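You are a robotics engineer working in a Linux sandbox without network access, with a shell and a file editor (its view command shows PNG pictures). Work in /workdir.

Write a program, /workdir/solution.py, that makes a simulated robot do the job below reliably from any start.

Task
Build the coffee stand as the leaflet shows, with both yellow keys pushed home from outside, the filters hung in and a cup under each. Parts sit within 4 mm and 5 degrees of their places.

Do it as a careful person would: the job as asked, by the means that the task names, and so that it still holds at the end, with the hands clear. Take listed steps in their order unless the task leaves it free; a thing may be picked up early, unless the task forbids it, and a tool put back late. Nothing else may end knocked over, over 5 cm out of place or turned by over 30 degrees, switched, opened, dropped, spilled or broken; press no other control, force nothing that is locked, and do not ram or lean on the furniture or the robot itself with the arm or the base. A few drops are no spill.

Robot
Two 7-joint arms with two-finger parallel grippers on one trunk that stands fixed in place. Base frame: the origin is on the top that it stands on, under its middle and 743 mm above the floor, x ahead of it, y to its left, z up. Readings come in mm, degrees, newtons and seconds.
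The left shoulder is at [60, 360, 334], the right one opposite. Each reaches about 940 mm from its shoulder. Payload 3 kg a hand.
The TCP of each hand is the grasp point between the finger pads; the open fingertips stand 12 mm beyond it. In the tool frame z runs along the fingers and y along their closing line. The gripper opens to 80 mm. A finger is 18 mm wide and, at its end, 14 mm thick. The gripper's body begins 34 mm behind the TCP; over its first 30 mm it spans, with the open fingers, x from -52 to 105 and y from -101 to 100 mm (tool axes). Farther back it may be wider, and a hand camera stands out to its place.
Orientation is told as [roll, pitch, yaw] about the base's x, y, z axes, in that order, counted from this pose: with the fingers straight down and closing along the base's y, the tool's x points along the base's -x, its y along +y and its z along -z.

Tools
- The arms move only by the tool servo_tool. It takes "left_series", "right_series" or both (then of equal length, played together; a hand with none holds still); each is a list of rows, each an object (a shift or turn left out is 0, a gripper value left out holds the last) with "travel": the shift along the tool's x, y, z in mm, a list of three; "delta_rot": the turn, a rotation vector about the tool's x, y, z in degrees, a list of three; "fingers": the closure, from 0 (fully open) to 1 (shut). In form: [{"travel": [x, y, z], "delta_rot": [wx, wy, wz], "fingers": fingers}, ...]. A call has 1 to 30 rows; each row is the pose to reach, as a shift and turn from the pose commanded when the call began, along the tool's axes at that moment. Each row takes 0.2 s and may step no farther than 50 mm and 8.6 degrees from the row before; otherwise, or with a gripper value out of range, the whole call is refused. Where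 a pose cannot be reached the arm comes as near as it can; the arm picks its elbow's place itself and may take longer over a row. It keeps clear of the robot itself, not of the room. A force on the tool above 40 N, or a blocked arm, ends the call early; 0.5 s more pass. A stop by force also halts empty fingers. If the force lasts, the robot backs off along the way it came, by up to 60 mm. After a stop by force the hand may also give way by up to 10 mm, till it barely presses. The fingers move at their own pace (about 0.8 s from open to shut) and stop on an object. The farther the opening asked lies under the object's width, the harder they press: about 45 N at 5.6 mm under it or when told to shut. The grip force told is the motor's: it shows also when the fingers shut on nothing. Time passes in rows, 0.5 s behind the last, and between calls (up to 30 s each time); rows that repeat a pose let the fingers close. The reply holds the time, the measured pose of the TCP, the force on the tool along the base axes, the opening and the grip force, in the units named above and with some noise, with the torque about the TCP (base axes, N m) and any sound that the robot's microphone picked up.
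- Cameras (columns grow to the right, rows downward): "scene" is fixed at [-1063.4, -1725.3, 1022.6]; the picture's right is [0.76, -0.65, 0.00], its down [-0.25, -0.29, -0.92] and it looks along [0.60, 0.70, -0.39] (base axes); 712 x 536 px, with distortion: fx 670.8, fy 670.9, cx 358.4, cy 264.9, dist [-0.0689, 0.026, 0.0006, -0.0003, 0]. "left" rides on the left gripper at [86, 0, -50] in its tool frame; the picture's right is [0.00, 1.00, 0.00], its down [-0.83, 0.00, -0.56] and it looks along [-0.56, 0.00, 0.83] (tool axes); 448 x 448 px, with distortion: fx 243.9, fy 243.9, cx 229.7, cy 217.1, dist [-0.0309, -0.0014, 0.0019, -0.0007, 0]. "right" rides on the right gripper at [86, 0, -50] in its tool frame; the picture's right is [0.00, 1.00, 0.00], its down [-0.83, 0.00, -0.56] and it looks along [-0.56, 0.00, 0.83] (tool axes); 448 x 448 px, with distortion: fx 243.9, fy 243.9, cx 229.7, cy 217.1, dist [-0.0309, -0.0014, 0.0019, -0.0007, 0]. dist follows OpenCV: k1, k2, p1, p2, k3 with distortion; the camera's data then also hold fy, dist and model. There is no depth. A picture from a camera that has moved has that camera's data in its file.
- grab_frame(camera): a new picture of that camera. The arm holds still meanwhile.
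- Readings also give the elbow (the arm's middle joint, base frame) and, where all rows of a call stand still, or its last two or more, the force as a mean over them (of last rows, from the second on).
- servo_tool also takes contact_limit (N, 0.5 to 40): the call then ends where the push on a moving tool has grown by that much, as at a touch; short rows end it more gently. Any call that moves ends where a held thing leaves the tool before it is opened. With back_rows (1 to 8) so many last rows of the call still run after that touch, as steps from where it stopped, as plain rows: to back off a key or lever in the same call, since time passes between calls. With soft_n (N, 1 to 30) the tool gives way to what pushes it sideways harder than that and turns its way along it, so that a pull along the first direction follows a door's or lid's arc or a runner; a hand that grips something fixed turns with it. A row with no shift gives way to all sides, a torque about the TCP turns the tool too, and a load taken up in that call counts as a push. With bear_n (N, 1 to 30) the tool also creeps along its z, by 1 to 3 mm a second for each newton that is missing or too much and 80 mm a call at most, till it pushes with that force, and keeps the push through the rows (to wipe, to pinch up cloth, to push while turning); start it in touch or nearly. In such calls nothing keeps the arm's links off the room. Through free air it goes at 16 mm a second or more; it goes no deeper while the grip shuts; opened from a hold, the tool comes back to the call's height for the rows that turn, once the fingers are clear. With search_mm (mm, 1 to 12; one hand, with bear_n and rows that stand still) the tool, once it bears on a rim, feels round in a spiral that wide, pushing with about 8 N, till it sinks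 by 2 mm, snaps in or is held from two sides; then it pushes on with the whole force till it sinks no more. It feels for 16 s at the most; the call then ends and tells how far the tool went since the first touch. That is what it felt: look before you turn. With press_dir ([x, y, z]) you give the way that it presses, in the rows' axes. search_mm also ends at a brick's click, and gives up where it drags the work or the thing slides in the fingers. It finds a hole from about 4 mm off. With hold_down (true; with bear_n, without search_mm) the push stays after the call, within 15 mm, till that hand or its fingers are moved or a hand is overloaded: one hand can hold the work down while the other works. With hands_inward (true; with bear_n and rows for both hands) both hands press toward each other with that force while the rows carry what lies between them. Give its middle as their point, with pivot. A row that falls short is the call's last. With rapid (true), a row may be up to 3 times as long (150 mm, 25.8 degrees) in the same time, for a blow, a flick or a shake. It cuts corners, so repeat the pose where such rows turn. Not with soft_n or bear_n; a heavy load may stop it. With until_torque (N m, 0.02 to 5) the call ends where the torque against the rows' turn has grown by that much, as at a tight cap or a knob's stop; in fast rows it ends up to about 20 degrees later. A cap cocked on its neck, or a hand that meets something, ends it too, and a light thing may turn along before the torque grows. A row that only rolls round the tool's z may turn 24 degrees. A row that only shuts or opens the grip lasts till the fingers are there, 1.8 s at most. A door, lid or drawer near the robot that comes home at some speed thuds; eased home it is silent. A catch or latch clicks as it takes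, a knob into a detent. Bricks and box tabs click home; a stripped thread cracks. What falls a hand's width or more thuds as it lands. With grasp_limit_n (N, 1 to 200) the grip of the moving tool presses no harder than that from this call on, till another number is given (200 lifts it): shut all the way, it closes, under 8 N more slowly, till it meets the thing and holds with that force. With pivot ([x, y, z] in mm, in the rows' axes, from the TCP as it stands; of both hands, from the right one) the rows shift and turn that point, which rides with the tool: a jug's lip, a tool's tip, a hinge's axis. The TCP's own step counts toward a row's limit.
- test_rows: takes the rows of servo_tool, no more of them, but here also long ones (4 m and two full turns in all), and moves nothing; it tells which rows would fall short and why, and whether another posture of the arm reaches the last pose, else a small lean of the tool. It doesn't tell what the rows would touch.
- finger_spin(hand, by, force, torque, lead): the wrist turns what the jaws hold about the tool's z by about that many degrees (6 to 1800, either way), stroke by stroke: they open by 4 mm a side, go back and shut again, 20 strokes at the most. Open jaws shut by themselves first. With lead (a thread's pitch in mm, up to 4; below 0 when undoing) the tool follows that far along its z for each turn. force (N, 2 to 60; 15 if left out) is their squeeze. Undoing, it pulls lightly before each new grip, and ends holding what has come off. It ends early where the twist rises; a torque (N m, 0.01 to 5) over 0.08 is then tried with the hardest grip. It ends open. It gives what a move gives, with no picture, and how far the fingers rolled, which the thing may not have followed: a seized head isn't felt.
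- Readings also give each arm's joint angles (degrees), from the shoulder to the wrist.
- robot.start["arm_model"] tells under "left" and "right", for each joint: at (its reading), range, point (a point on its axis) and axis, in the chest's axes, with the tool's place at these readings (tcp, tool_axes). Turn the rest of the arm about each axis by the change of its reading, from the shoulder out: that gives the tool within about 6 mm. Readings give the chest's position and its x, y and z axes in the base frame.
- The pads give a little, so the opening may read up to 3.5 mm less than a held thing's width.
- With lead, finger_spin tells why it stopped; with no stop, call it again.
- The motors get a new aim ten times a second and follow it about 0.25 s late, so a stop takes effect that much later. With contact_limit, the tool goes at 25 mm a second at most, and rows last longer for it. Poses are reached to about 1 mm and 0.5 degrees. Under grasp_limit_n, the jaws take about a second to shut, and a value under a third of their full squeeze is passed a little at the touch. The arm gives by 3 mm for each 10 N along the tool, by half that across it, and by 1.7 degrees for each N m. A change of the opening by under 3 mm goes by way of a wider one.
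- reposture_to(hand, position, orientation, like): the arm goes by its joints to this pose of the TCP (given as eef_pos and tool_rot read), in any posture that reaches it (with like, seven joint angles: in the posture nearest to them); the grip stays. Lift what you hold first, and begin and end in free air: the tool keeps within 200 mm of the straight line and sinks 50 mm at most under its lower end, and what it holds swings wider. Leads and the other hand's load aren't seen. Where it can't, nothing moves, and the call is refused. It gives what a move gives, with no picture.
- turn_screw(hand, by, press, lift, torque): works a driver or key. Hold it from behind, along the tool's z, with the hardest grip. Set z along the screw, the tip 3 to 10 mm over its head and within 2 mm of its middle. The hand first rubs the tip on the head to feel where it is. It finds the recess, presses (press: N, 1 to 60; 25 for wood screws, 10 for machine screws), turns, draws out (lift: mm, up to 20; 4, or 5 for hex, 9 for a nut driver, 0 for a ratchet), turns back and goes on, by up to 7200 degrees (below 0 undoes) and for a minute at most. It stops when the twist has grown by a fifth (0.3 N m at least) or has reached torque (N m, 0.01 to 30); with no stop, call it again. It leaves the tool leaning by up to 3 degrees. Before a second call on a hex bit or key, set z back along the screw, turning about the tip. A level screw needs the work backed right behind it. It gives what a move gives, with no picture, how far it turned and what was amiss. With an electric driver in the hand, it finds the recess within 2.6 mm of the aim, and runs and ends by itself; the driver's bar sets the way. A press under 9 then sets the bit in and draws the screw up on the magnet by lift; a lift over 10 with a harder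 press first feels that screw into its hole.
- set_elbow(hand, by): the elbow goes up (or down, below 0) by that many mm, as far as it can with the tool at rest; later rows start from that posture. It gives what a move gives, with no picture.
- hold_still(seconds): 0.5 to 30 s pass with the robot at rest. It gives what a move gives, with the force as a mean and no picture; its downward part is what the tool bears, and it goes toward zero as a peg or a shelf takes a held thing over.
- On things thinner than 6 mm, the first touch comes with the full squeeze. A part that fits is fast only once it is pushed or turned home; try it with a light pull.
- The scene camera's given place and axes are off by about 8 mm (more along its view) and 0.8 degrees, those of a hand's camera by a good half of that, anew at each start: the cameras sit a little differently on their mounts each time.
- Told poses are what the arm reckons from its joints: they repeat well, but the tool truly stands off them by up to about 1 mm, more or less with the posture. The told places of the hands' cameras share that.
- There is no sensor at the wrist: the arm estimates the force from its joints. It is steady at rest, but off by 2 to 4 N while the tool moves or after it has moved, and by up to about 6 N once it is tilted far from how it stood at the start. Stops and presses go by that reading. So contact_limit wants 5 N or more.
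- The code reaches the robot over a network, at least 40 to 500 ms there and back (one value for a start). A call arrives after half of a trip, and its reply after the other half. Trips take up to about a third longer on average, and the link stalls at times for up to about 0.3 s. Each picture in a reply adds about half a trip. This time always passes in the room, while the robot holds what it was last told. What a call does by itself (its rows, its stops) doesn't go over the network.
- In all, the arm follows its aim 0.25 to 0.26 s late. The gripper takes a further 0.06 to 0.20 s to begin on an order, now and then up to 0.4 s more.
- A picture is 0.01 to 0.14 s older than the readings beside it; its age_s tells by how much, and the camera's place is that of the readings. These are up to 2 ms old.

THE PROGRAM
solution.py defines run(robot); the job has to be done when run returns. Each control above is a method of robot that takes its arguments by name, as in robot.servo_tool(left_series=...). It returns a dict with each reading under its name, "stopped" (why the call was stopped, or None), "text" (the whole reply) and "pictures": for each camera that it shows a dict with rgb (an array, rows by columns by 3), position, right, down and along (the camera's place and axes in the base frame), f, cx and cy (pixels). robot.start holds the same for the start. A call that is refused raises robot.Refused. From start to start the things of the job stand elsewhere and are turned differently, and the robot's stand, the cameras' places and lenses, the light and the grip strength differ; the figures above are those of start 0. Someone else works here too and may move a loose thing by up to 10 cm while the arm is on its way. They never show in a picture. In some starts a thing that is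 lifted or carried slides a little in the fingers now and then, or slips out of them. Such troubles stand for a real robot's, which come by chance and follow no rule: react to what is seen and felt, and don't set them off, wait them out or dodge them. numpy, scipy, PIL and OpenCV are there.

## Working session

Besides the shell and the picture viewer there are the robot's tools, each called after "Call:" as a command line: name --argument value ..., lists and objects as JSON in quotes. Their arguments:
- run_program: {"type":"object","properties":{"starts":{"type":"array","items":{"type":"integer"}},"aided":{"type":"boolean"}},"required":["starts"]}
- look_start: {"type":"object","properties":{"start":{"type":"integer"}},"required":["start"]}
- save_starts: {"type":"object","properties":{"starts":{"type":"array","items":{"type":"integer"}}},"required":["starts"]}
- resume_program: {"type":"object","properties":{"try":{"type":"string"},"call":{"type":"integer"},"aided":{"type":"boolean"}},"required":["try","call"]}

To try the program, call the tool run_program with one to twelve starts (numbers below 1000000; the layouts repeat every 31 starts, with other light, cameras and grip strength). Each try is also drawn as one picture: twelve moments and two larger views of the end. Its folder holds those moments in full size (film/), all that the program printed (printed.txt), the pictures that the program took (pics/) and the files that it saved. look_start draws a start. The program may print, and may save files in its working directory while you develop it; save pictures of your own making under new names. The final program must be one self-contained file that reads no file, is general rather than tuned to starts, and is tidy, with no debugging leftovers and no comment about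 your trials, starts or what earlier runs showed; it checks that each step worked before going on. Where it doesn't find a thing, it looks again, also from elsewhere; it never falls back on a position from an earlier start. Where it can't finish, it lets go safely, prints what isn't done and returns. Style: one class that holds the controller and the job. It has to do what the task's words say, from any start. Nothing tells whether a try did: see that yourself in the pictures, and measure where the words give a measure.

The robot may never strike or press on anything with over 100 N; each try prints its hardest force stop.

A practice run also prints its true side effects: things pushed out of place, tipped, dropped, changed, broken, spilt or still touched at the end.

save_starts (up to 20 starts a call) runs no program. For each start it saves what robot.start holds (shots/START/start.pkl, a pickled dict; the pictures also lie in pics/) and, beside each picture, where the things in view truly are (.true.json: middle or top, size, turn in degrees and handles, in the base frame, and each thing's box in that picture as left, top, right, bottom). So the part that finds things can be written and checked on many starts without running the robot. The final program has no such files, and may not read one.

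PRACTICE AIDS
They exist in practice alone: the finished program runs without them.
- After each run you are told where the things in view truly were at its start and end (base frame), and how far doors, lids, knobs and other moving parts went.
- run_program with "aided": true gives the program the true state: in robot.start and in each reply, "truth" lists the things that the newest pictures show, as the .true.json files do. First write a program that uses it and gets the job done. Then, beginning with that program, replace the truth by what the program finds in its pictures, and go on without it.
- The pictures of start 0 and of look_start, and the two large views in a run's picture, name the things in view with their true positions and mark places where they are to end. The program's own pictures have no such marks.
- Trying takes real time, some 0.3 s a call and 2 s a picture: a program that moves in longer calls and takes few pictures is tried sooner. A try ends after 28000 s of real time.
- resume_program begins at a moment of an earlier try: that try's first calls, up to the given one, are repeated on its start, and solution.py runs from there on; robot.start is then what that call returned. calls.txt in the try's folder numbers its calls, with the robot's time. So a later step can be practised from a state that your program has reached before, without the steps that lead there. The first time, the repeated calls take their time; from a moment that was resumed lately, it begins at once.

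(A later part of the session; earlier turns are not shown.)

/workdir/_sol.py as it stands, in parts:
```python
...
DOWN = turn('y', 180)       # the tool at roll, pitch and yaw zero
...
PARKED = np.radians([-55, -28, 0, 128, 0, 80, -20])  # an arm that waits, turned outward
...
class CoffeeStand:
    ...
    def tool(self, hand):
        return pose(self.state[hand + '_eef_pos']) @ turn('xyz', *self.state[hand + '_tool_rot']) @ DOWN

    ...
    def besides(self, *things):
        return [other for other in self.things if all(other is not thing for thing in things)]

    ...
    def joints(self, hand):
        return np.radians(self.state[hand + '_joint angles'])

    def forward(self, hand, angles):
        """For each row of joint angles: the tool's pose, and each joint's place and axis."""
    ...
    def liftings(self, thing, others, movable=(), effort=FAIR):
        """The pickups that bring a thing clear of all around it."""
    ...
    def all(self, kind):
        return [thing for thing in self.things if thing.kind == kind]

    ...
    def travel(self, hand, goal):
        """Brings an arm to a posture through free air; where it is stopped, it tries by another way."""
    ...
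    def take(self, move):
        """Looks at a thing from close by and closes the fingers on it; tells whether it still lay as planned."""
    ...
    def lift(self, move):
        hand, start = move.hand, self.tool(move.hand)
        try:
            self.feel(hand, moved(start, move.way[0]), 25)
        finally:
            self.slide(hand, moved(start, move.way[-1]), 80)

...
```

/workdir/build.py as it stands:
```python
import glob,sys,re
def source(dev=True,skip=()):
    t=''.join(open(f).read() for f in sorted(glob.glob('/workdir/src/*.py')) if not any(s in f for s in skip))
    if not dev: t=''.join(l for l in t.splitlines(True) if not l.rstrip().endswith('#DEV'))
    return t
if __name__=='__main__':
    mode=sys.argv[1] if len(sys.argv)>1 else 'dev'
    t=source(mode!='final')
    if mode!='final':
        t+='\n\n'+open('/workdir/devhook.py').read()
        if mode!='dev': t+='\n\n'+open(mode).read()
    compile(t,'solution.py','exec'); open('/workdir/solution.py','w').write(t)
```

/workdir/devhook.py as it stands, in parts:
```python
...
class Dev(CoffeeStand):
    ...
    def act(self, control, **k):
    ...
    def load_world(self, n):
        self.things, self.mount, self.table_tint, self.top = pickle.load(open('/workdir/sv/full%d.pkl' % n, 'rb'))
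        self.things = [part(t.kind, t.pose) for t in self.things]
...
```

```bash
cd /workdir && head -8 runs/018_start21/printed.txt; for r in 017_start56 017_start33; do grep -B3 -A1 "REFUSED" runs/$r/log.txt | grep -v CHECK | cut -c1-170 | sed 's/ r[0-9]*\]/]/' | head -${N:-22}; done
```

```text
flip
[  -1.  -24.    6.  121. -150.  -26.  -94.]
ok   l [ 37.  -1.  12. 123.  19.  75.  41.] [ 30.  -1.  19. 123.  19.  75.  41.] [38.]
n 1 True [  -1.  -24.    7.  121. -151.  -26.  -93.]
ok   l [ 18. -12.   9. 122. -66.  24. -26.] [ 15. -13.  12. 122. -65.  23. -26.] [38.]
ok   l [ 37.  -1.  12. 123.  19.  75.  41.] [ 30.  -1.  18. 123.  19.  75.  41.] [38.]
n 2 True [  -1.  -24.    7.  121. -150.  -27.  -93.]
ok   l [ 12. -16.   8. 121. -95.   7. -48.] [  9. -16.  10. 121. -94.   6. -48.] [38.]
[367 622s]   servo l contac=25 [320.  190.   25.6] F [-0.7  0.3 -5.1] op 35.9 
[368 624s]   servo l  [319.7 190.4 105.1] F [-1.8  0.7 -4.2] op 35.9 
[369 627s]   repos l dq=3 [515.6 226.3 525.4] F [-0.8  0.7 -4.1] op 35.9 
[370 627s]   reposture_to left REFUSED it found no way there; nothing moved
[370 627s] !! stopped left [  -0.6  -24.1    6.5  120.4 -151.5  -26.5  -92.3] [ 37.4  -0.7  11.6 122.7  18.6  75.1  41.3]
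[371 629s]   repos l dq=0 [546.9 142.8 567.1] F [-2.6  1.7 -3.3] op 35.9 
[372 629s]   reposture_to left REFUSED it found no way there; nothing moved
[372 629s] !! stopped left [ -30.8  -23.5   40.   108.3 -147.1  -26.3  -83.4] [ 37.4  -0.7  11.6 122.7  18.6  75.1  41.3]
[373 629s]   reposture_to left REFUSED it found no way there; nothing moved
[373 629s] !! stopped left [ -30.8  -23.5   40.   108.3 -147.1  -26.3  -83.4] [ 37.4  -0.7  11.6 122.7  18.6  75.1  41.3]
[374 631s]   repos l dq=2 [570.3 133.1 636.7] F [-1.6  0.7 -2.7] op 35.9 
[375 631s]   reposture_to left REFUSED it found no way there; nothing moved
[375 631s] !! stopped left [ -27.5  -19.5   34.4  102.5 -134.2  -23.8  -65.8] [ 37.4  -0.7  11.6 122.7  18.6  75.1  41.3]
[375 631s] SETBACK holding no free way for the left arm
[376 631s]   reposture_to left REFUSED it found no way there; nothing moved
[376 631s] !! stopped left [ -27.5  -19.5   34.4  102.5 -134.2  -23.8  -65.8] [ 37.4  -0.7  11.6 122.7  18.6  75.1  41.3]
[377 631s]   reposture_to left REFUSED it found no way there; nothing moved
[377 631s] !! stopped left [ -27.5  -19.5   34.4  102.5 -134.2  -23.8  -65.8] [ 37.4  -0.7  11.6 122.7  18.6  75.1  41.3]
[378 631s]   reposture_to left REFUSED it found no way there; nothing moved
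[378 631s] !! stopped left [ -27.5  -19.5   34.4  102.5 -134.2  -23.8  -65.8] [ 37.4  -0.7  11.6 122.7  18.6  75.1  41.3]
[379 634s]   repos l dq=1 [573.1 164.8 585.7] F [-1.4 -1.  -1.5] op 35.9 
[380 634s]   reposture_to left REFUSED it found no way there; nothing moved
[189 306s] MOVE upright right to None False [ 430.5 -401.     7. ] cost 8.6 w 50
[190 312s]   servo r  [311.8 302.5 171.2] F [ 1.  -0.5 -1.4] op 73.9 
[191 314s]   repos r dq=1 [442.1 193.7 249.4] F [ 0.8  1.5 -0.5] op 73.9 
[192 314s]   reposture_to right REFUSED it found no way there; nothing moved
[192 314s] !! stopped right [ 24.7  23.1  32.1 108.7  -9.8  37.4 -43.7] [ 74.7  23.1   4.8 126.9 -45.4  28.  -77.5]
[193 316s]   repos r dq=0 [380.5 113.  274.7] F [ 1.1  0.5 -1.6] op 73.9 
[194 316s]   reposture_to right REFUSED it found no way there; nothing moved
[194 316s] !! stopped right [ 20.1   2.5  35.1 129.7   7.5  34.2 -54.5] [ 74.7  23.1   4.8 126.9 -45.4  28.  -77.5]
[195 317s]   repos r dq=4 [332.8 170.2 337.3] F [0.3 0.2 0. ] op 73.9 
[196 317s]   reposture_to right REFUSED it found no way there; nothing moved
[196 317s] !! stopped right [ 24.    1.5  38.2 120.8   4.2  43.2 -44.4] [ 74.7  23.1   4.8 126.9 -45.4  28.  -77.5]
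[197 319s]   repos r dq=2 [634.7 -44.8 712. ] F [ 2.1  4.7 -2.1] op 73.9 
[198 319s]   reposture_to right REFUSED it found no way there; nothing moved
[198 319s] !! stopped right [ 30.9  -7.3  -2.4 101.3 -18.2  19.1 -47.6] [ 74.7  23.1   4.8 126.9 -45.4  28.  -77.5]
--
[255 415s]   servo l contac=25 [171.3  82.7  26.4] F [-0.5 -0.6 -0.7] op 49.5 
[256 417s]   servo l  [170.8  82.3 105.5] F [ 0.4  0.1 -0.8] op 49.5 
[257 419s]   repos l dq=1 [196.  -32.4 147.3] F [ 0.2 -1.4  1.8] op 49.5 
[258 419s]   reposture_to left REFUSED it found no way there; nothing moved
[258 419s] !! stopped left [ 37.5  -2.4  26.2 157.3 -74.5   8.1 -69.2] [   6.7   14.3   40.2  159.5 -104.5  -14.6 -151.1]
```

```bash
cd /workdir && cat > e20.py <<'EOF'
def main(job):
    job.load_world(21)
    def to(h,q,like=True):
        q=np.radians(q); T=job.forward(h,q)[0][0]; a=Rotation.from_matrix((T@DOWN)[:3,:3]).as_euler('xyz',degrees=True)
        tl=lambda T:np.degrees(np.arccos(-T[2,2])).round(); t0=tl(job.tool(h)); q0=np.degrees(job.joints(h)).round()
        try:
            job.act('reposture_to',hand=h,position=T[:3,3].tolist(),orientation=a.tolist(),like=np.degrees(q).tolist())
            print('ok',q0[4:],np.degrees(job.joints(h)).round()[4:],t0,tl(T)); return True
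        except job.robot.Refused as e:
            print('NO',q0[4:],np.degrees(q).round()[4:],T[:3,3].round(),t0,tl(T)); return False
    job.travel('left',PARKED); job.travel('right',PARKED)
    b=job.all('board')[0]
    m=next(p for p in job.liftings(b,job.besides(b)) if p.hand=='left' and p.taking() is not None)
    print(job.take(m)); job.lift(m)
    A=np.array([-0.6,-24.1,6.5,120.4,-151.5,-26.5,-92.3]); B=np.array([37.4,-0.7,11.6,122.7,18.6,75.1,41.])
    job.travel('left',np.radians([30,-24,6.5,120,0,80,0]))
    print('to flipped'); S=np.degrees(job.joints('left'))
    for n in (1,3,8,20):
        print(n)
        if all(to('left',S+s*(A-S)) for s in np.linspace(0,1,n+1)[1:]): break
        S=np.degrees(job.joints('left'))
    print('back')
    for n in (3,1,8,20):
        print(n); S=np.degrees(job.joints('left'))
        if all(to('left',S+s*(B-S)) for s in np.linspace(0,1,n+1)[1:]): break
EOF
python3 build.py e20.py
```

```text
(no output)
```

Call:
run_program --starts '[21]' --aided true

```text
start 21: the program ran to its end; ended at 25 s after 13 calls; force stops 0; side effects: none; picture: runs/019_start21/film.png
truly, at the start (base frame, mm): coffee stand base middle [274.0, -193.0, 15.0], turned -96.0 degrees; filter board middle [325.0, 61.0, 7.0], turned -2.0 degrees; painted upright middle [294.0, 204.0, 7.0], turned -2.0 degrees; tenon key middle [422.0, -156.0, 11.0], turned -30.0 degrees; enamel cup middle [450.0, -78.0, 29.0], turned 94.0 degrees; cloth filter middle [86.0, -635.0, 17.0], turned 151.0 degrees; painted upright middle [258.0, -406.0, 7.0], turned 1.0 degrees; tenon key middle [426.0, -406.0, 11.0], turned 82.0 degrees; enamel cup middle [454.0, -303.0, 29.0], turned 161.0 degrees; cloth filter middle [337.0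, -687.0, 17.0], turned 52.0 degrees; leaflet middle [637.0, -178.0, 133.0], turned -93.0 degrees; filter drying rack middle [253.0, -578.0, 50.0], turned -101.0 degrees
truly, at the end (base frame, mm): coffee stand base middle [274.0, -193.0, 15.0], turned -96.0 degrees; filter board middle [293.0, 112.0, 7.0], turned -1.0 degrees; painted upright middle [294.0, 204.0, 7.0], turned -2.0 degrees; tenon key middle [422.0, -156.0, 11.0], turned -30.0 degrees; enamel cup middle [450.0, -78.0, 29.0], turned 94.0 degrees; cloth filter middle [86.0, -635.0, 17.0], turned 151.0 degrees; painted upright middle [258.0, -406.0, 7.0], turned 1.0 degrees; tenon key middle [426.0, -406.0, 11.0], turned 82.0 degrees; enamel cup middle [454.0, -303.0, 29.0], turned 161.0 degrees; cloth filter middle [337.0, -687.0, 17.0], turned 52.0 degrees; leaflet middle [637.0, -178.0, 133.0], turned -93.0 degrees; filter drying rack middle [253.0, -578.0, 50.0], turned -101.0 degrees
     ~~~~~~~~^^^
  File "solution.py", line 1977, in take
    self.reach_in(hand, tool, chosen.opening, chosen.width, 3 if thing.kind == 'base' else 0)
    ~~~~~~~~~~~~~^^^^^^^^^^^^^^^^^^^^^^^^^^^^^^^^^^^^^^^^^^^^^^^^^^^^^^^^^^^^^^^^^^^^^^^^^^^^
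  File "solution.py", line 1949, in reach_in
    raise Setback('the hand met something on its way in')
RuntimeError: the hand met something on its way in
```

```bash
cd /workdir; wc -l src/*; cat src/00_head* src/10_shapes* src/15_grasps*
```

```text
    80 src/00_head.py
   298 src/10_shapes.py
   114 src/15_grasps.py
   114 src/20_class.py
   226 src/30_fit.py
   341 src/40_find.py
   165 src/50_arm.py
   322 src/60_plan.py
   107 src/70_move.py
   173 src/80_look.py
   270 src/85_hands.py
   126 src/90_job.py
  2336 total
"""Builds the two-cup coffee stand: uprights, cups, filter board, keys, filters.

The parts are found with the hand cameras by fitting their shapes to the pictures. Grasps and
paths are planned against those shapes, joints are closed by feel, and every step is checked.
Lengths are in mm, forces in N; poses are 4 x 4 matrices in the robot's base frame.
"""
import contextlib
import copy
import functools
import itertools
from types import SimpleNamespace as Record

import cv2
import numpy as np
from scipy.spatial.transform import Rotation


# ---------------------------------------------------------------------------------- poses

def pose(position=(0, 0, 0), rotation=np.eye(3)):
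    matrix = np.eye(4)
    matrix[:3, :3], matrix[:3, 3] = rotation, position
    return matrix


def shift(x=0.0, y=0.0, z=0.0):
    return pose((x, y, z))


def turn(axes, *degrees):
    angles = degrees if len(degrees) > 1 else degrees[0]
    return pose(rotation=Rotation.from_euler(axes, angles, degrees=True).as_matrix())


def twist(step):
    """The pose of a shift step[:3] and a rotation vector step[3:] in radians."""
    return pose(step[:3], Rotation.from_rotvec(step[3:]).as_matrix())


def inverse(matrix):
    return pose(-matrix[:3, 3] @ matrix[:3, :3], matrix[:3, :3].T)


def carry(matrix, points):
    return np.asarray(points, float) @ matrix[:3, :3].T + matrix[:3, 3]


def moved(matrix, vector):
    return pose(matrix[:3, 3] + vector, matrix[:3, :3])


def gap(first, second):
    """The distance and the angle in degrees between two poses."""
    angle = Rotation.from_matrix(first[:3, :3].T @ second[:3, :3]).magnitude()
    return np.linalg.norm(first[:3, 3] - second[:3, 3]), np.degrees(angle)


def blend(first, second, share):
    spin = Rotation.from_matrix(first[:3, :3].T @ second[:3, :3]).as_rotvec()
    return pose(first[:3, 3] + share * (second[:3, 3] - first[:3, 3]),
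                first[:3, :3] @ Rotation.from_rotvec(share * spin).as_matrix())


def heading(matrix, axis=0):
    return np.degrees(np.arctan2(matrix[1, axis], matrix[0, axis]))


def unit(vectors):
    return vectors / np.maximum(np.linalg.norm(vectors, axis=-1, keepdims=True), 1e-9)


def ramp(values, low, high):
    return np.clip((values - low) / (high - low), 0, 1)


def lattice(*axes):
    """Every combination of the values on the axes, one to a row."""
    return np.stack(np.meshgrid(*axes, indexing='ij'), -1).reshape(-1, len(axes)).astype(float)


# --------------------------------------------------------------------------------- shapes

def box(low, high, frame=np.eye(4)):
    low, high = np.minimum(low, high), np.maximum(low, high)
    return Record(frame=frame @ pose((low + high) / 2), half=(high - low) / 2, profile=None)


def shell(profile, half, frame=np.eye(4)):
    """All within `half` of a line of (radius, height) points that is spun about z."""
    return Record(frame=frame, half=half, profile=np.array(profile, float))


def solid_distance(solid, points):
    """The signed distance to a solid from points that are given one to a column."""
    local = solid.frame[:3, :3].T @ (points - solid.frame[:3, 3:])
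    if solid.profile is None:
        over = np.abs(local) - solid.half[:, None]
        return np.sqrt((np.maximum(over, 0) ** 2).sum(0)) + np.minimum(over.max(0), 0)
    out, up = np.diff(solid.profile, axis=0).T[..., None]
    radius, height = np.hypot(local[0], local[1]) - solid.profile[:-1, :1], local[2] - solid.profile[:-1, 1:]
    along = np.clip((radius * out + height * up) / (out ** 2 + up ** 2), 0, 1)
    return np.sqrt(((radius - along * out) ** 2 + (height - along * up) ** 2).min(0)) - solid.half


def shape_distance(body, points):
    """The signed distance from points, given in a shape's frame, to that shape."""
    points = np.ascontiguousarray(points.T)
    distance = np.min([solid_distance(solid, points) for solid in body.solids], axis=0)
    for hole in body.holes:
        distance = np.maximum(distance, -solid_distance(hole, points))
    return distance


def corners(solid):
    signs = lattice(*[(-1, 1)] * 3)
    if solid.profile is None:
        return carry(solid.frame, signs * solid.half)
    radius, heights = solid.profile[:, 0].max(), solid.profile[:, 1]
    half = np.array([radius, radius, np.ptp(heights) / 2]) + solid.half
    return carry(solid.frame, signs * half + [0, 0, (heights.min() + heights.max()) / 2])


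def ring(x, radius, z):
    angles = np.linspace(0, 2 * np.pi, 49)
    return np.c_[x + radius * np.cos(angles), radius * np.sin(angles), np.full(49, z)]


def frame_line(x, half_x, half_y, z):
    return [(x + a * half_x, b * half_y, z) for a, b in ((1, 1), (-1, 1), (-1, -1), (1, -1), (1, 1))]


def resample(line, step):
    """Evenly spaced points on a line through corners, and its direction at each."""
    line = np.array(line, float)
    reach = np.r_[0, np.cumsum(np.linalg.norm(np.diff(line, axis=0), axis=1))]
    places = np.arange(step / 2, reach[-1], step)
    piece = np.searchsorted(reach, places) - 1
    directions = unit(np.diff(line, axis=0))[piece]
    return line[piece] + directions * (places - reach[piece])[:, None], directions


def shape(solids, holes=(), lines=(), tubes=(), spun=None):
    """A body with what pictures show of it: sharp edges, round bars and a profile spun about z."""
    hull = np.vstack([corners(solid) for solid in solids])
    samples = [(*resample(line, 0.5), 0) for line in lines]
    samples += [(*resample(line, 0.5), side * radius) for line, radius in tubes for side in (-1, 1)]
    samples = samples or [(hull, hull, 0)]
    return Record(solids=solids, holes=holes, low=hull.min(0), high=hull.max(0),
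                  points=np.vstack([s[0] for s in samples]),
                  directions=np.vstack([s[1] for s in samples]),
                  radii=np.vstack([np.full((len(s[0]), 1), s[2]) for s in samples]),
                  spun=spun and resample(spun, 0.5))


def outline(body, eye):
    """Points and directions of a shape's edges as seen from an eye in the shape's frame."""
    points = [body.points + body.radii * unit(np.cross(body.directions, body.points - eye))]
    directions = [body.directions]
    if body.spun:
        profile, slope = body.spun
        cosine = (profile[:, 0] - slope[:, 0] / slope[:, 1] * (profile[:, 1] - eye[2])) / np.hypot(*eye[:2])
        seen = np.abs(cosine) < 0.9
        for side in (-1, 1):
            angle = np.arctan2(eye[1], eye[0]) + side * np.arccos(cosine[seen])
            around = np.c_[np.cos(angle), np.sin(angle), np.ones(len(angle))]
            points.append(around * profile[seen][:, [0, 0, 1]])
            directions.append(around * slope[seen][:, [0, 0, 1]])
    return np.vstack(points), np.vstack(directions)


SIDES = (-1, 1)
MORTISE_X, SEAT_X = 125.0, 52.0         # from the stand's middle to an upright and to a cup
BASE_TOP, SEAT_Z, TENON = 30.0, 27.0, 20.0
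SHOULDER_Z, BOARD_TOP = 200.0, 214.0    # the filter board's underside and top in the stand
ALONG_X = turn('y', 90)                 # spins a profile about x instead of z
SHEET = turn('y', -58)                  # the leaflet's face: x up the sheet, z out of it
BAG = [(30.8, -1), (29, -15), (26.5, -35), (21, -55), (17.3, -70), (10.7, -79), (3, -85.3)]
BASE_RIM = resample(frame_line(0, 155, 65, 7), 10)[0]
GRIP_X, GRIP_Z, GRIP_RADIUS = (60.0, 106.0), 8.7, 6.9   # the green grip of a filter


def base_shape():
    mortises = [box((s * MORTISE_X - 7.5, -18.5, 9), (s * MORTISE_X + 7.5, 18.5, 40)) for s in SIDES]
    seats = [shell([(0, SEAT_Z + 5), (26, SEAT_Z + 5)], 5, shift(s * SEAT_X)) for s in SIDES]
    lines = [frame_line(0, 155, 65, BASE_TOP)]
    lines += [frame_line(s * MORTISE_X, 7.5, 18.5, BASE_TOP) for s in SIDES]
    return shape([box((-155, -65, 0), (155, 65, BASE_TOP))], mortises + seats, lines)


def board_shape():
    holes = [box((s * MORTISE_X - 7.5, -16.5, -9), (s * MORTISE_X + 7.5, 16.5, 23)) for s in SIDES]
    holes += [shell([(0, -9), (0, 23)], 34, shift(s * SEAT_X)) for s in SIDES]
    lines = [frame_line(0, 155, 50, 14)] + [ring(s * SEAT_X, 34, 14) for s in SIDES]
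    lines += [frame_line(s * MORTISE_X, 7.5, 16.5, 14) for s in SIDES]
    return shape([box((-155, -50, 0), (155, 50, 14))], holes, lines)


def upright_shape():
    """Lying flat, x runs from its foot to its head, and z through its thickness. Both faces are painted."""
    solids = [box((0, -18, -7), (20, 18, 7)), box((20, -25, -7), (190, 25, 7)),
              box((190, -16, -7), (228, 16, 7))]
    half = [(3, 17.8), (20, 17.8), (20, 24.4), (190, 24.4), (190, 15.8), (222, 15.8)]
    lines = [[(x, s * y, z) for x, y in half] for s in SIDES for z in (-7, 7)]
    lines += [frame_line(209, 5, 5.5, z) for z in (-7, 7)]
    lines += [[(x, -14, s * z), (x, 14, s * z)] for x, z in ((0, 6), (228, 5.5)) for s in SIDES]
    lines += [ring(105 + s * x, 2.6, z) for x in (21, 41, 61) for s in SIDES for z in (-7, 7)]
    lines += [ring(105, 2.2, z) for z in (-7, 7)]
    lines += [[(105 + s * x, -17, z), (105 + s * x, 17, z)] for x in (72.3, 73.5) for s in SIDES for z in (-7, 7)]
    return shape(solids, [box((204, -5.5, -9), (214, 5.5, 9))], lines)


def key_shape():
    """The origin lies under the head's front; x runs along the shank to the tip."""
    solids = [box((-20, -8, 0), (0, 8, 22)), box((0, -5, 0), (24, 5, 9)), box((24, -4, 0), (34, 4, 7))]
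    lines = [frame_line(-10, 10, 8, 22), [(34, -3, 6), (34, 3, 6)]]
    lines += [[(1, s * 5, 9), (24, s * 5, 9), (34, s * 3, 6)] for s in SIDES]
    lines += [[(x, s * 8, 3), (x, s * 8, 20)] for x in (-20, 0) for s in SIDES]
    lines += [frame_line(-10, 10, 8, 0.4)] + [[(1, s * 5, 0.4), (24, s * 5, 0.4)] for s in SIDES]
    return shape(solids, (), lines)


def cup_shape():
    """The handle points along x."""
    handle = [(29, 0, 49), (43, 0, 47.5), (46.5, 0, 42.5), (46.5, 0, 27), (41, 0, 20.5), (29, 0, 17)]
    solids = [shell([(0, 1.5), (24, 1.5), (26.2, 4), (26.2, 56.3)], 1.5), box((27, -2.5, 16), (48.5, 2.5, 50))]
    tubes = [(ring(0, 26.7, 56.3), 1.5), (handle, 2.8)]
    return shape(solids, (), [ring(0, 24.2, 0.2), ring(0, 26, 1.5), ring(0, 24.3, 5)], tubes, [(27.7, 8), (27.7, 52)])


def filter_shape():
    """The origin is the middle of the rim's underside; the handle points along x."""
    near, far = GRIP_X
    solids = [shell([(r - 1.5, z + 0.5) for r, z in BAG] + [(0, -84)], 1.5),
              shell([(32, 2.5), (37.5, 2.5)], 2.5),
              shell([(0, 41), (0, near)], 1.5, shift(z=5) @ ALONG_X),
              shell([(0, near + 7.5), (0, far - 7)], GRIP_RADIUS, shift(z=GRIP_Z) @ ALONG_X)]
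    tubes = [(ring(0, 37.5, 2.5), 2.5), (ring(0, 32, 2.5), 2.5),
             ([(near + 3, 0, GRIP_Z), (far - 5, 0, GRIP_Z)], GRIP_RADIUS)]
    tubes += [([(x, -2 * y, GRIP_Z - 2 * z), (x, 2 * y, GRIP_Z + 2 * z)], 6.5)
              for x in (near + 6.5, far - 6.5) for y, z in ((1, 0), (0, 1))]
    return shape(solids, (), (), tubes, BAG)


def rack_shape():
    solids = [box((-110, -45, 88), (110, 45, 100)), box((-110, -50, 0), (110, 50, 12))]
    solids += [box((s * 110, -45, 0), (s * 98, 45, 100)) for s in SIDES]
    holes = [shell([(0, 80), (0, 110)], 34, shift(s * SEAT_X)) for s in SIDES]
    lines = [frame_line(0, 110, 45, 100)] + [ring(s * SEAT_X, 34, 100) for s in SIDES]
    return shape(solids, holes, lines)


def leaflet_shape():
    """The origin is the middle of the sheet's lower edge; x points away from the reader."""
    solids = [box((0, -212, -8), (313, 212, 0), SHEET), box((0, -212, 0), (200, 212, 6)),
              box((25, -212, 0), (200, 212, 35)), box((95, -212, 0), (200, 212, 145))]
    return shape(solids, (), [carry(SHEET, frame_line(156, 156, 210, 0))])


def trunk_shape():
    """What stands fixed on the table: the camera mast and the feet of both arms."""
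    solids = [shell([(0, 0), (0, 55)], 52, shift(-25)), box((-140, -35, 55), (32, 35, 105)),
              shell([(0, 90), (0, 900)], 26, shift(-5) @ turn('y', -9))]
    for side in SIDES:
        solids += [box((-102, side * 266, 0), (70, side * 454, 80)),
                   shell([(0, 0), (0, 85)], 72, shift(56, side * 360)),
                   shell([(0, 100), (0, 330)], 60, shift(60, side * 360))]
    return shape(solids)


def hand_solids(opening):
    """The gripper with its camera, in the tool frame."""
    solids = [box((-20, -103, -100), (20, 103, -34)), box((-53, -17, -83), (-20, 17, -44)),
              box((-13, -14, -26), (13, 14, 2), shift(86, 0, -50) @ turn('y', -34)),
              box((0, -5, -5), (65, 5, 5), shift(25, 0, -98) @ turn('y', -24))]
    for side in SIDES:
        face = side * opening / 2
        solids += [box((-9, face, -5), (9, face + side * 14, 12)),
                   box((-9.5, face + side * 9, -14), (9.5, face + side * 20, -5)),
                   box((-10.5, face + side * 14, -34), (10.5, face + side * 27, -14))]
    return solids


def surface(body, step):
    """Points about `step` apart on a shape's surface."""
    points = lattice(*[np.linspace(low, high, int((high - low) / step) + 2) for low, high in zip(body.low, body.high)])
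    points = points[np.abs(shape_distance(body, points)) < 0.6 * step]
    for _ in range(2):
        slope = [shape_distance(body, points + d) - shape_distance(body, points - d) for d in 0.1 * np.eye(3)]
        points = points - unit(np.transpose(slope)) * shape_distance(body, points)[:, None]
    return points


def hand_balls(opening):
    return hand_cover(int(round(opening)))


@functools.cache
def hand_cover(opening):
    """The hand up to the wrist as points in the tool frame, with the room that each needs."""
    balls = [(x, y, -88, 17) for x in (-17, 17) for y in (-30, 0, 30)]
    balls += [(0, 0, z, 48) for z in (-145, -175, -205, -235, -255)]
    balls += [(-r, s * r, z, 27) for r in (32, 50) for z in (-130, -142) for s in SIDES]
    balls += [(0, s * 55, -122, 22) for s in SIDES]
    for i, solid in enumerate(hand_solids(opening)):
        points = surface(shape([solid]), 11 if i < 4 else 6)
        balls += list(np.c_[points, np.full(len(points), 2.5 if i < 4 else 0)])
    return np.array(balls)


@functools.cache
def load_points(kind):
    return surface(SHAPES[kind], dict(key=6, cup=8, filter=8, leaflet=25, trunk=25).get(kind, 11))


@functools.cache
def colour_probes(kind):
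    """Points within a shape, where its colour shows, and points just around it."""
    body, chance = SHAPES[kind], np.random.default_rng(0)
    points = chance.uniform(body.low - 12, body.high + 12, (20000, 3))
    depth = shape_distance(COLOURED.get(kind, body), points)
    level = (np.abs(points[:, 2] - (body.low[2] + body.high[2]) / 2) < 4) | (kind not in ('upright', 'board'))
    return points[depth < -1.5][:40], points[(depth > 5) & (depth < 10) & level][:50]


def pad_edges(opening):
    """The edges of both dark finger pads, with the direction that leads off the pad."""
    edges = []
    for side in SIDES:
        inner, outer = side * (opening / 2 + 3), side * (opening / 2 + 8.5)
        edges += [([(9, inner, 12), (9, outer, 12)], (0, 0, 1)),
                  ([(9, outer, 11), (9, outer, -4)], (0, side, 0)),
                  ([(8, outer, -5), (-8, outer, -5)], (0, side, 0)),
                  ([(-9, outer, -5), (-9, inner, -5)], (-1, 0, 0))]
    samples = [(*resample(line, 1.5), away) for line, away in edges]
    return (np.vstack([s[0] for s in samples]), np.vstack([s[1] for s in samples]),
            np.vstack([np.tile(s[2], (len(s[0]), 1)) for s in samples]))


SHAPES = dict(base=base_shape(), board=board_shape(), upright=upright_shape(), key=key_shape(),
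              cup=cup_shape(), filter=filter_shape(), rack=rack_shape(), leaflet=leaflet_shape(),
              trunk=trunk_shape(),
              beyond=shape([box((765, -600, 0), (1000, 300, 1400))]),       # the post behind the table
              clutter=shape([box((140, -900, 0), (900, 600, 270))]))        # what may stand on it, unseen
COLOURED = dict(upright=shape([box((28, -21, -7), (182, 21, 7))]),  # where a thing's colour is, if not all over it
                cup=shape([shell([(0, 24), (0, 34)], 27)]), filter=shape(SHAPES['filter'].solids[-1:]))


def part(kind, placed):
    """A thing in the room; `seat` tells its place in the stand once it is there."""
    return Record(identity=object(), kind=kind, pose=placed, seat=None, in_hand=None, sure=True, checked=False,
                  shifts=0, match=0.0, seen=0)


def points_of(thing):
    return carry(thing.pose, load_points(thing.kind))


def distance_to(things, points, reach):
    """The signed distance from each point to the nearest thing, or `reach` where that is less."""
    reach = np.broadcast_to(reach, len(points)).astype(float)
    nearest = reach.copy()
    if not len(points):
        return nearest
    points = np.ascontiguousarray(points.T)
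    low, high = points.min(1) - reach.max(), points.max(1) + reach.max()
    for thing in things:
        body, spin = SHAPES[thing.kind], thing.pose[:3, :3]
        centre, half = (body.low + body.high) / 2, (body.high - body.low) / 2
        middle, extent = carry(thing.pose, centre), np.abs(spin) @ half
        if (middle + extent < low).any() or (middle - extent > high).any():
            continue
        local = spin.T @ (points - middle[:, None])
        near = np.flatnonzero((np.abs(local) - half[:, None]).max(0) < np.maximum(nearest, 0))
        if len(near):
            nearest[near] = np.minimum(nearest[near], shape_distance(body, local[:, near].T + centre))
    return nearest


# --------------------------------------------------------------------------------- grasps

DOWN = turn('y', 180)       # the tool at roll, pitch and yaw zero
UP = np.array([0, 0, 1.0])


def grasp(frame, width, cost, opening=None, seats=True):
    """A way to hold a thing: the tool's pose in the thing's frame, and the width between the pads.

    With `seats` false, it serves only to move the thing about the table.
    """
    return Record(pose=frame, width=width, cost=cost, opening=opening or min(width + 24, 80), seats=seats)


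def from_above(x, tilts, floor=0.0):
    """Tool poses that close across x with the fingertips just over the floor, leaning along x."""
    for tilt, yaw in itertools.product(tilts, (0, 180)):
        height = floor + 1.8 + 12 * np.cos(np.radians(tilt)) + 9 * np.sin(np.radians(abs(tilt)))
        yield shift(x, 0, height) @ turn('y', tilt) @ turn('z', yaw) @ DOWN, tilt, yaw


def bridge_grasps(floor, width, tilts):
    """The fingers go into the two round holes and take the bridge between them."""
    return [grasp(turn('z', 90) @ frame, width, abs(tilt) / 40, 60) for frame, tilt, _ in from_above(0, tilts, floor)]


def upright_grasps(_):
    """A lean toward the head, with the camera toward the foot, shows the tenon best."""
    return [grasp(frame, 50 if x < 190 else 32, abs(x - 90) / 60 + abs(tilt - 32) / 60, seats=yaw == 0 and x < 150)
            for x in (32, 60, 90, 115, 140, 165, 204, 219)
            for frame, tilt, yaw in from_above(x, (-45, -35, -20, 0, 12, 24, 34, 45), floor=-7)]


def cup_grasps(up):
    """Around its body; where it only has to be moved, also by its wall, by its foot or, lying, from above."""
    around = [grasp(turn('z', yaw) @ shift(z=42) @ turn('y', tilt) @ DOWN @ shift(z=-3 * (abs(tilt) > 40)), 55.5, abs(tilt) / 40)
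              for yaw in range(0, 360, 10) for tilt in (0, -15, 15, -30, 30, -45, 45)]
    by_wall = [grasp(turn('z', yaw) @ shift(0, 26.5 * side, 50) @ DOWN, 3, 1.5, 24, False)
               for yaw in range(0, 360, 15) for side in SIDES]
    by_foot = [grasp(turn('z', yaw) @ shift(z=16) @ turn('y', tilt) @ shift(z=-3), 55.5, 1, seats=False)
               for yaw in range(0, 360, 10) for tilt in (-45, 45)]
    across = [grasp(shift(z=30) @ turn('z', np.degrees(np.arctan2(up[1], up[0])) + roll) @ turn('y', tilt)
                    @ turn('z', yaw) @ DOWN @ shift(z=-6), 55.5, 1, seats=False)
              for roll in (0, -15, 15, -30, 30) for tilt in (60, 75, 90, 105, 120, 135) for yaw in (0, 180)]
    return by_foot if up[2] < -0.5 else around + by_wall + (across if up[2] < 0.5 else [])


def key_grasps(up):
    """Across its head; where it only has to be moved or stood up, also by the head's front and back."""
    across = [grasp(frame, 16, abs(tilt) / 40 + 0.3 * (yaw == 0), 34)
              for frame, tilt, yaw in from_above(-12, (0, -15, 15, -30, 30, -40, 40, -48, 48))]
    lengthwise = [grasp(shift(-10, 0, 12) @ turn('x', roll) @ shift(z=10.8 + abs(roll) / 17) @ turn('z', yaw) @ DOWN,
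                        20, 1 + abs(roll) / 40, 40, False)
                  for roll in (0, -20, 20, -35, 35, -45, 45, -52, 52) for yaw in (90, -90)]
    by_corner = [grasp(shift(-10, 0, 11) @ turn('y', tilt) @ shift(z=10) @ turn('z', yaw) @ DOWN, 16, 1, 34, False)
                 for tilt in (45, 52, 128, 135) for yaw in (0, 180)]
    return across + lengthwise + (by_corner if up[2] < 0.7 else [])


def pinches():
    """From above, around the back of a key's head and the far face of the tenon that it goes through."""
    return [grasp(shift(-3) @ turn('z', 90) @ frame, 34, abs(tilt) / 40, 68)
            for frame, tilt, _ in from_above(0, (0, -12, 12, -24, 24), floor=9.7)]


def filter_grasps(up):
    """By the green grip; where the filter only has to be moved, also by its ring, its rim or its bag."""
    upmost = np.degrees(np.arctan2(-up[1], up[2]))
    rolls = [0] + [s * roll for roll in (7, 14, 22, 32, 45, 60, 75, 90, 110, 130, 150, 170) for s in SIDES]
    by_grip = [grasp(shift(x, 0, GRIP_Z) @ turn('x', upmost + roll) @ turn('y', tilt) @ turn('z', yaw) @ DOWN
                     @ shift(z=-depth), 13.5, abs(tilt) / 60 + abs(x - 76) / 40 + depth / 8, 30)
               for x in (76, 92) for roll in rolls for depth in (3, 7)
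               for tilt in (-50, -35, -20, -10, 0, 10, 20, 35, 50) for yaw in (0, 180)]
    by_ring = [grasp(turn('z', around) @ shift(44, 0, 2.5) @ turn('y', 90) @ turn('z', yaw) @ DOWN, 5, 3, 22, False)
               for around in range(0, 360, 15) for yaw in (90, -90)]
    by_rim = [grasp(turn('z', around) @ shift(0, 35, 4) @ turn('y', tilt) @ turn('z', yaw) @ DOWN, 13.5, 3, 28, False)
              for around in range(0, 360, 15) for tilt in (0, -20, 20, -40, 40) for yaw in (0, 180)]
    by_bag = [grasp(turn('z', around) @ shift(z=-25) @ turn('y', 90 + tilt) @ turn('z', yaw) @ DOWN @ shift(z=-6),
                    55, 3, 76, False) for around in range(0, 360, 15) for tilt in (0, 20, 40, 60) for yaw in (0, 180)]
    return by_grip + by_ring + by_rim + by_bag


GRASPS = dict(upright=upright_grasps, cup=cup_grasps, key=key_grasps, filter=filter_grasps,
              board=lambda _: bridge_grasps(0, 38, (0, -12, 12, -24, 24)),
              rack=lambda _: bridge_grasps(80, 38, (0, -15, 15, -30, 30, -42, 42, -50, 50)),
              base=lambda _: bridge_grasps(SEAT_Z - 1, 43, (0, -12, 12, -24, 24)))


def spot(placed, way, cost=0.0, place=None, side=None, final=False, after=None):
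    """A goal: a pose and the way to it as offsets. One in the stand has a `place` and a `side` in it."""
    return Record(identity=object(), pose=placed, way=way, cost=cost, place=place, side=side, final=final,
                  after=placed if after is None else after)


def sides_of(kind):
    return SIDES[:LOOKS[kind].count]


def lying(kind, turned=np.eye(4), settled=None, cost=0.0):
    """How a thing is put on the table, and how it lies `after` it is let go."""
    placed = turned @ pose(-(SHAPES[kind].low + SHAPES[kind].high) / 2)
    placed[2, 3] -= carry(placed, load_points(kind))[:, 2].min()
    if settled is None:
        return Record(pose=placed, after=placed, cost=cost)
    after = lying(kind, settled).pose
    tip = [0, 0, SHAPES[kind].low[2]]
    return Record(pose=placed, after=moved(after, (carry(placed, tip) - carry(after, tip)) * [1, 1, 0]), cost=cost)


LYING = {kind: [lying(kind)] for kind in ('upright', 'cup', 'board', 'key', 'rack')}    # the proper way is the first
LYING['cup'] += [lying('cup', turn('zy', s * 57, 90)) for s in SIDES] + [lying('cup', turn('x', 180))]
LYING['key'] += [lying('key', turn(*way)) for way in (('x', 90), ('x', -90), ('y', -90), ('x', 180))]
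LYING['filter'] = [lying('filter', turn('xy', s * roll, dip), turn('xy', s * 71.4, 20), cost)
                   for roll, dip, cost in ((71.4, 20, 0), (71.4, 20, 0), (55, 12, 0.6), (40, 6, 1.2)) for s in SIDES]
```

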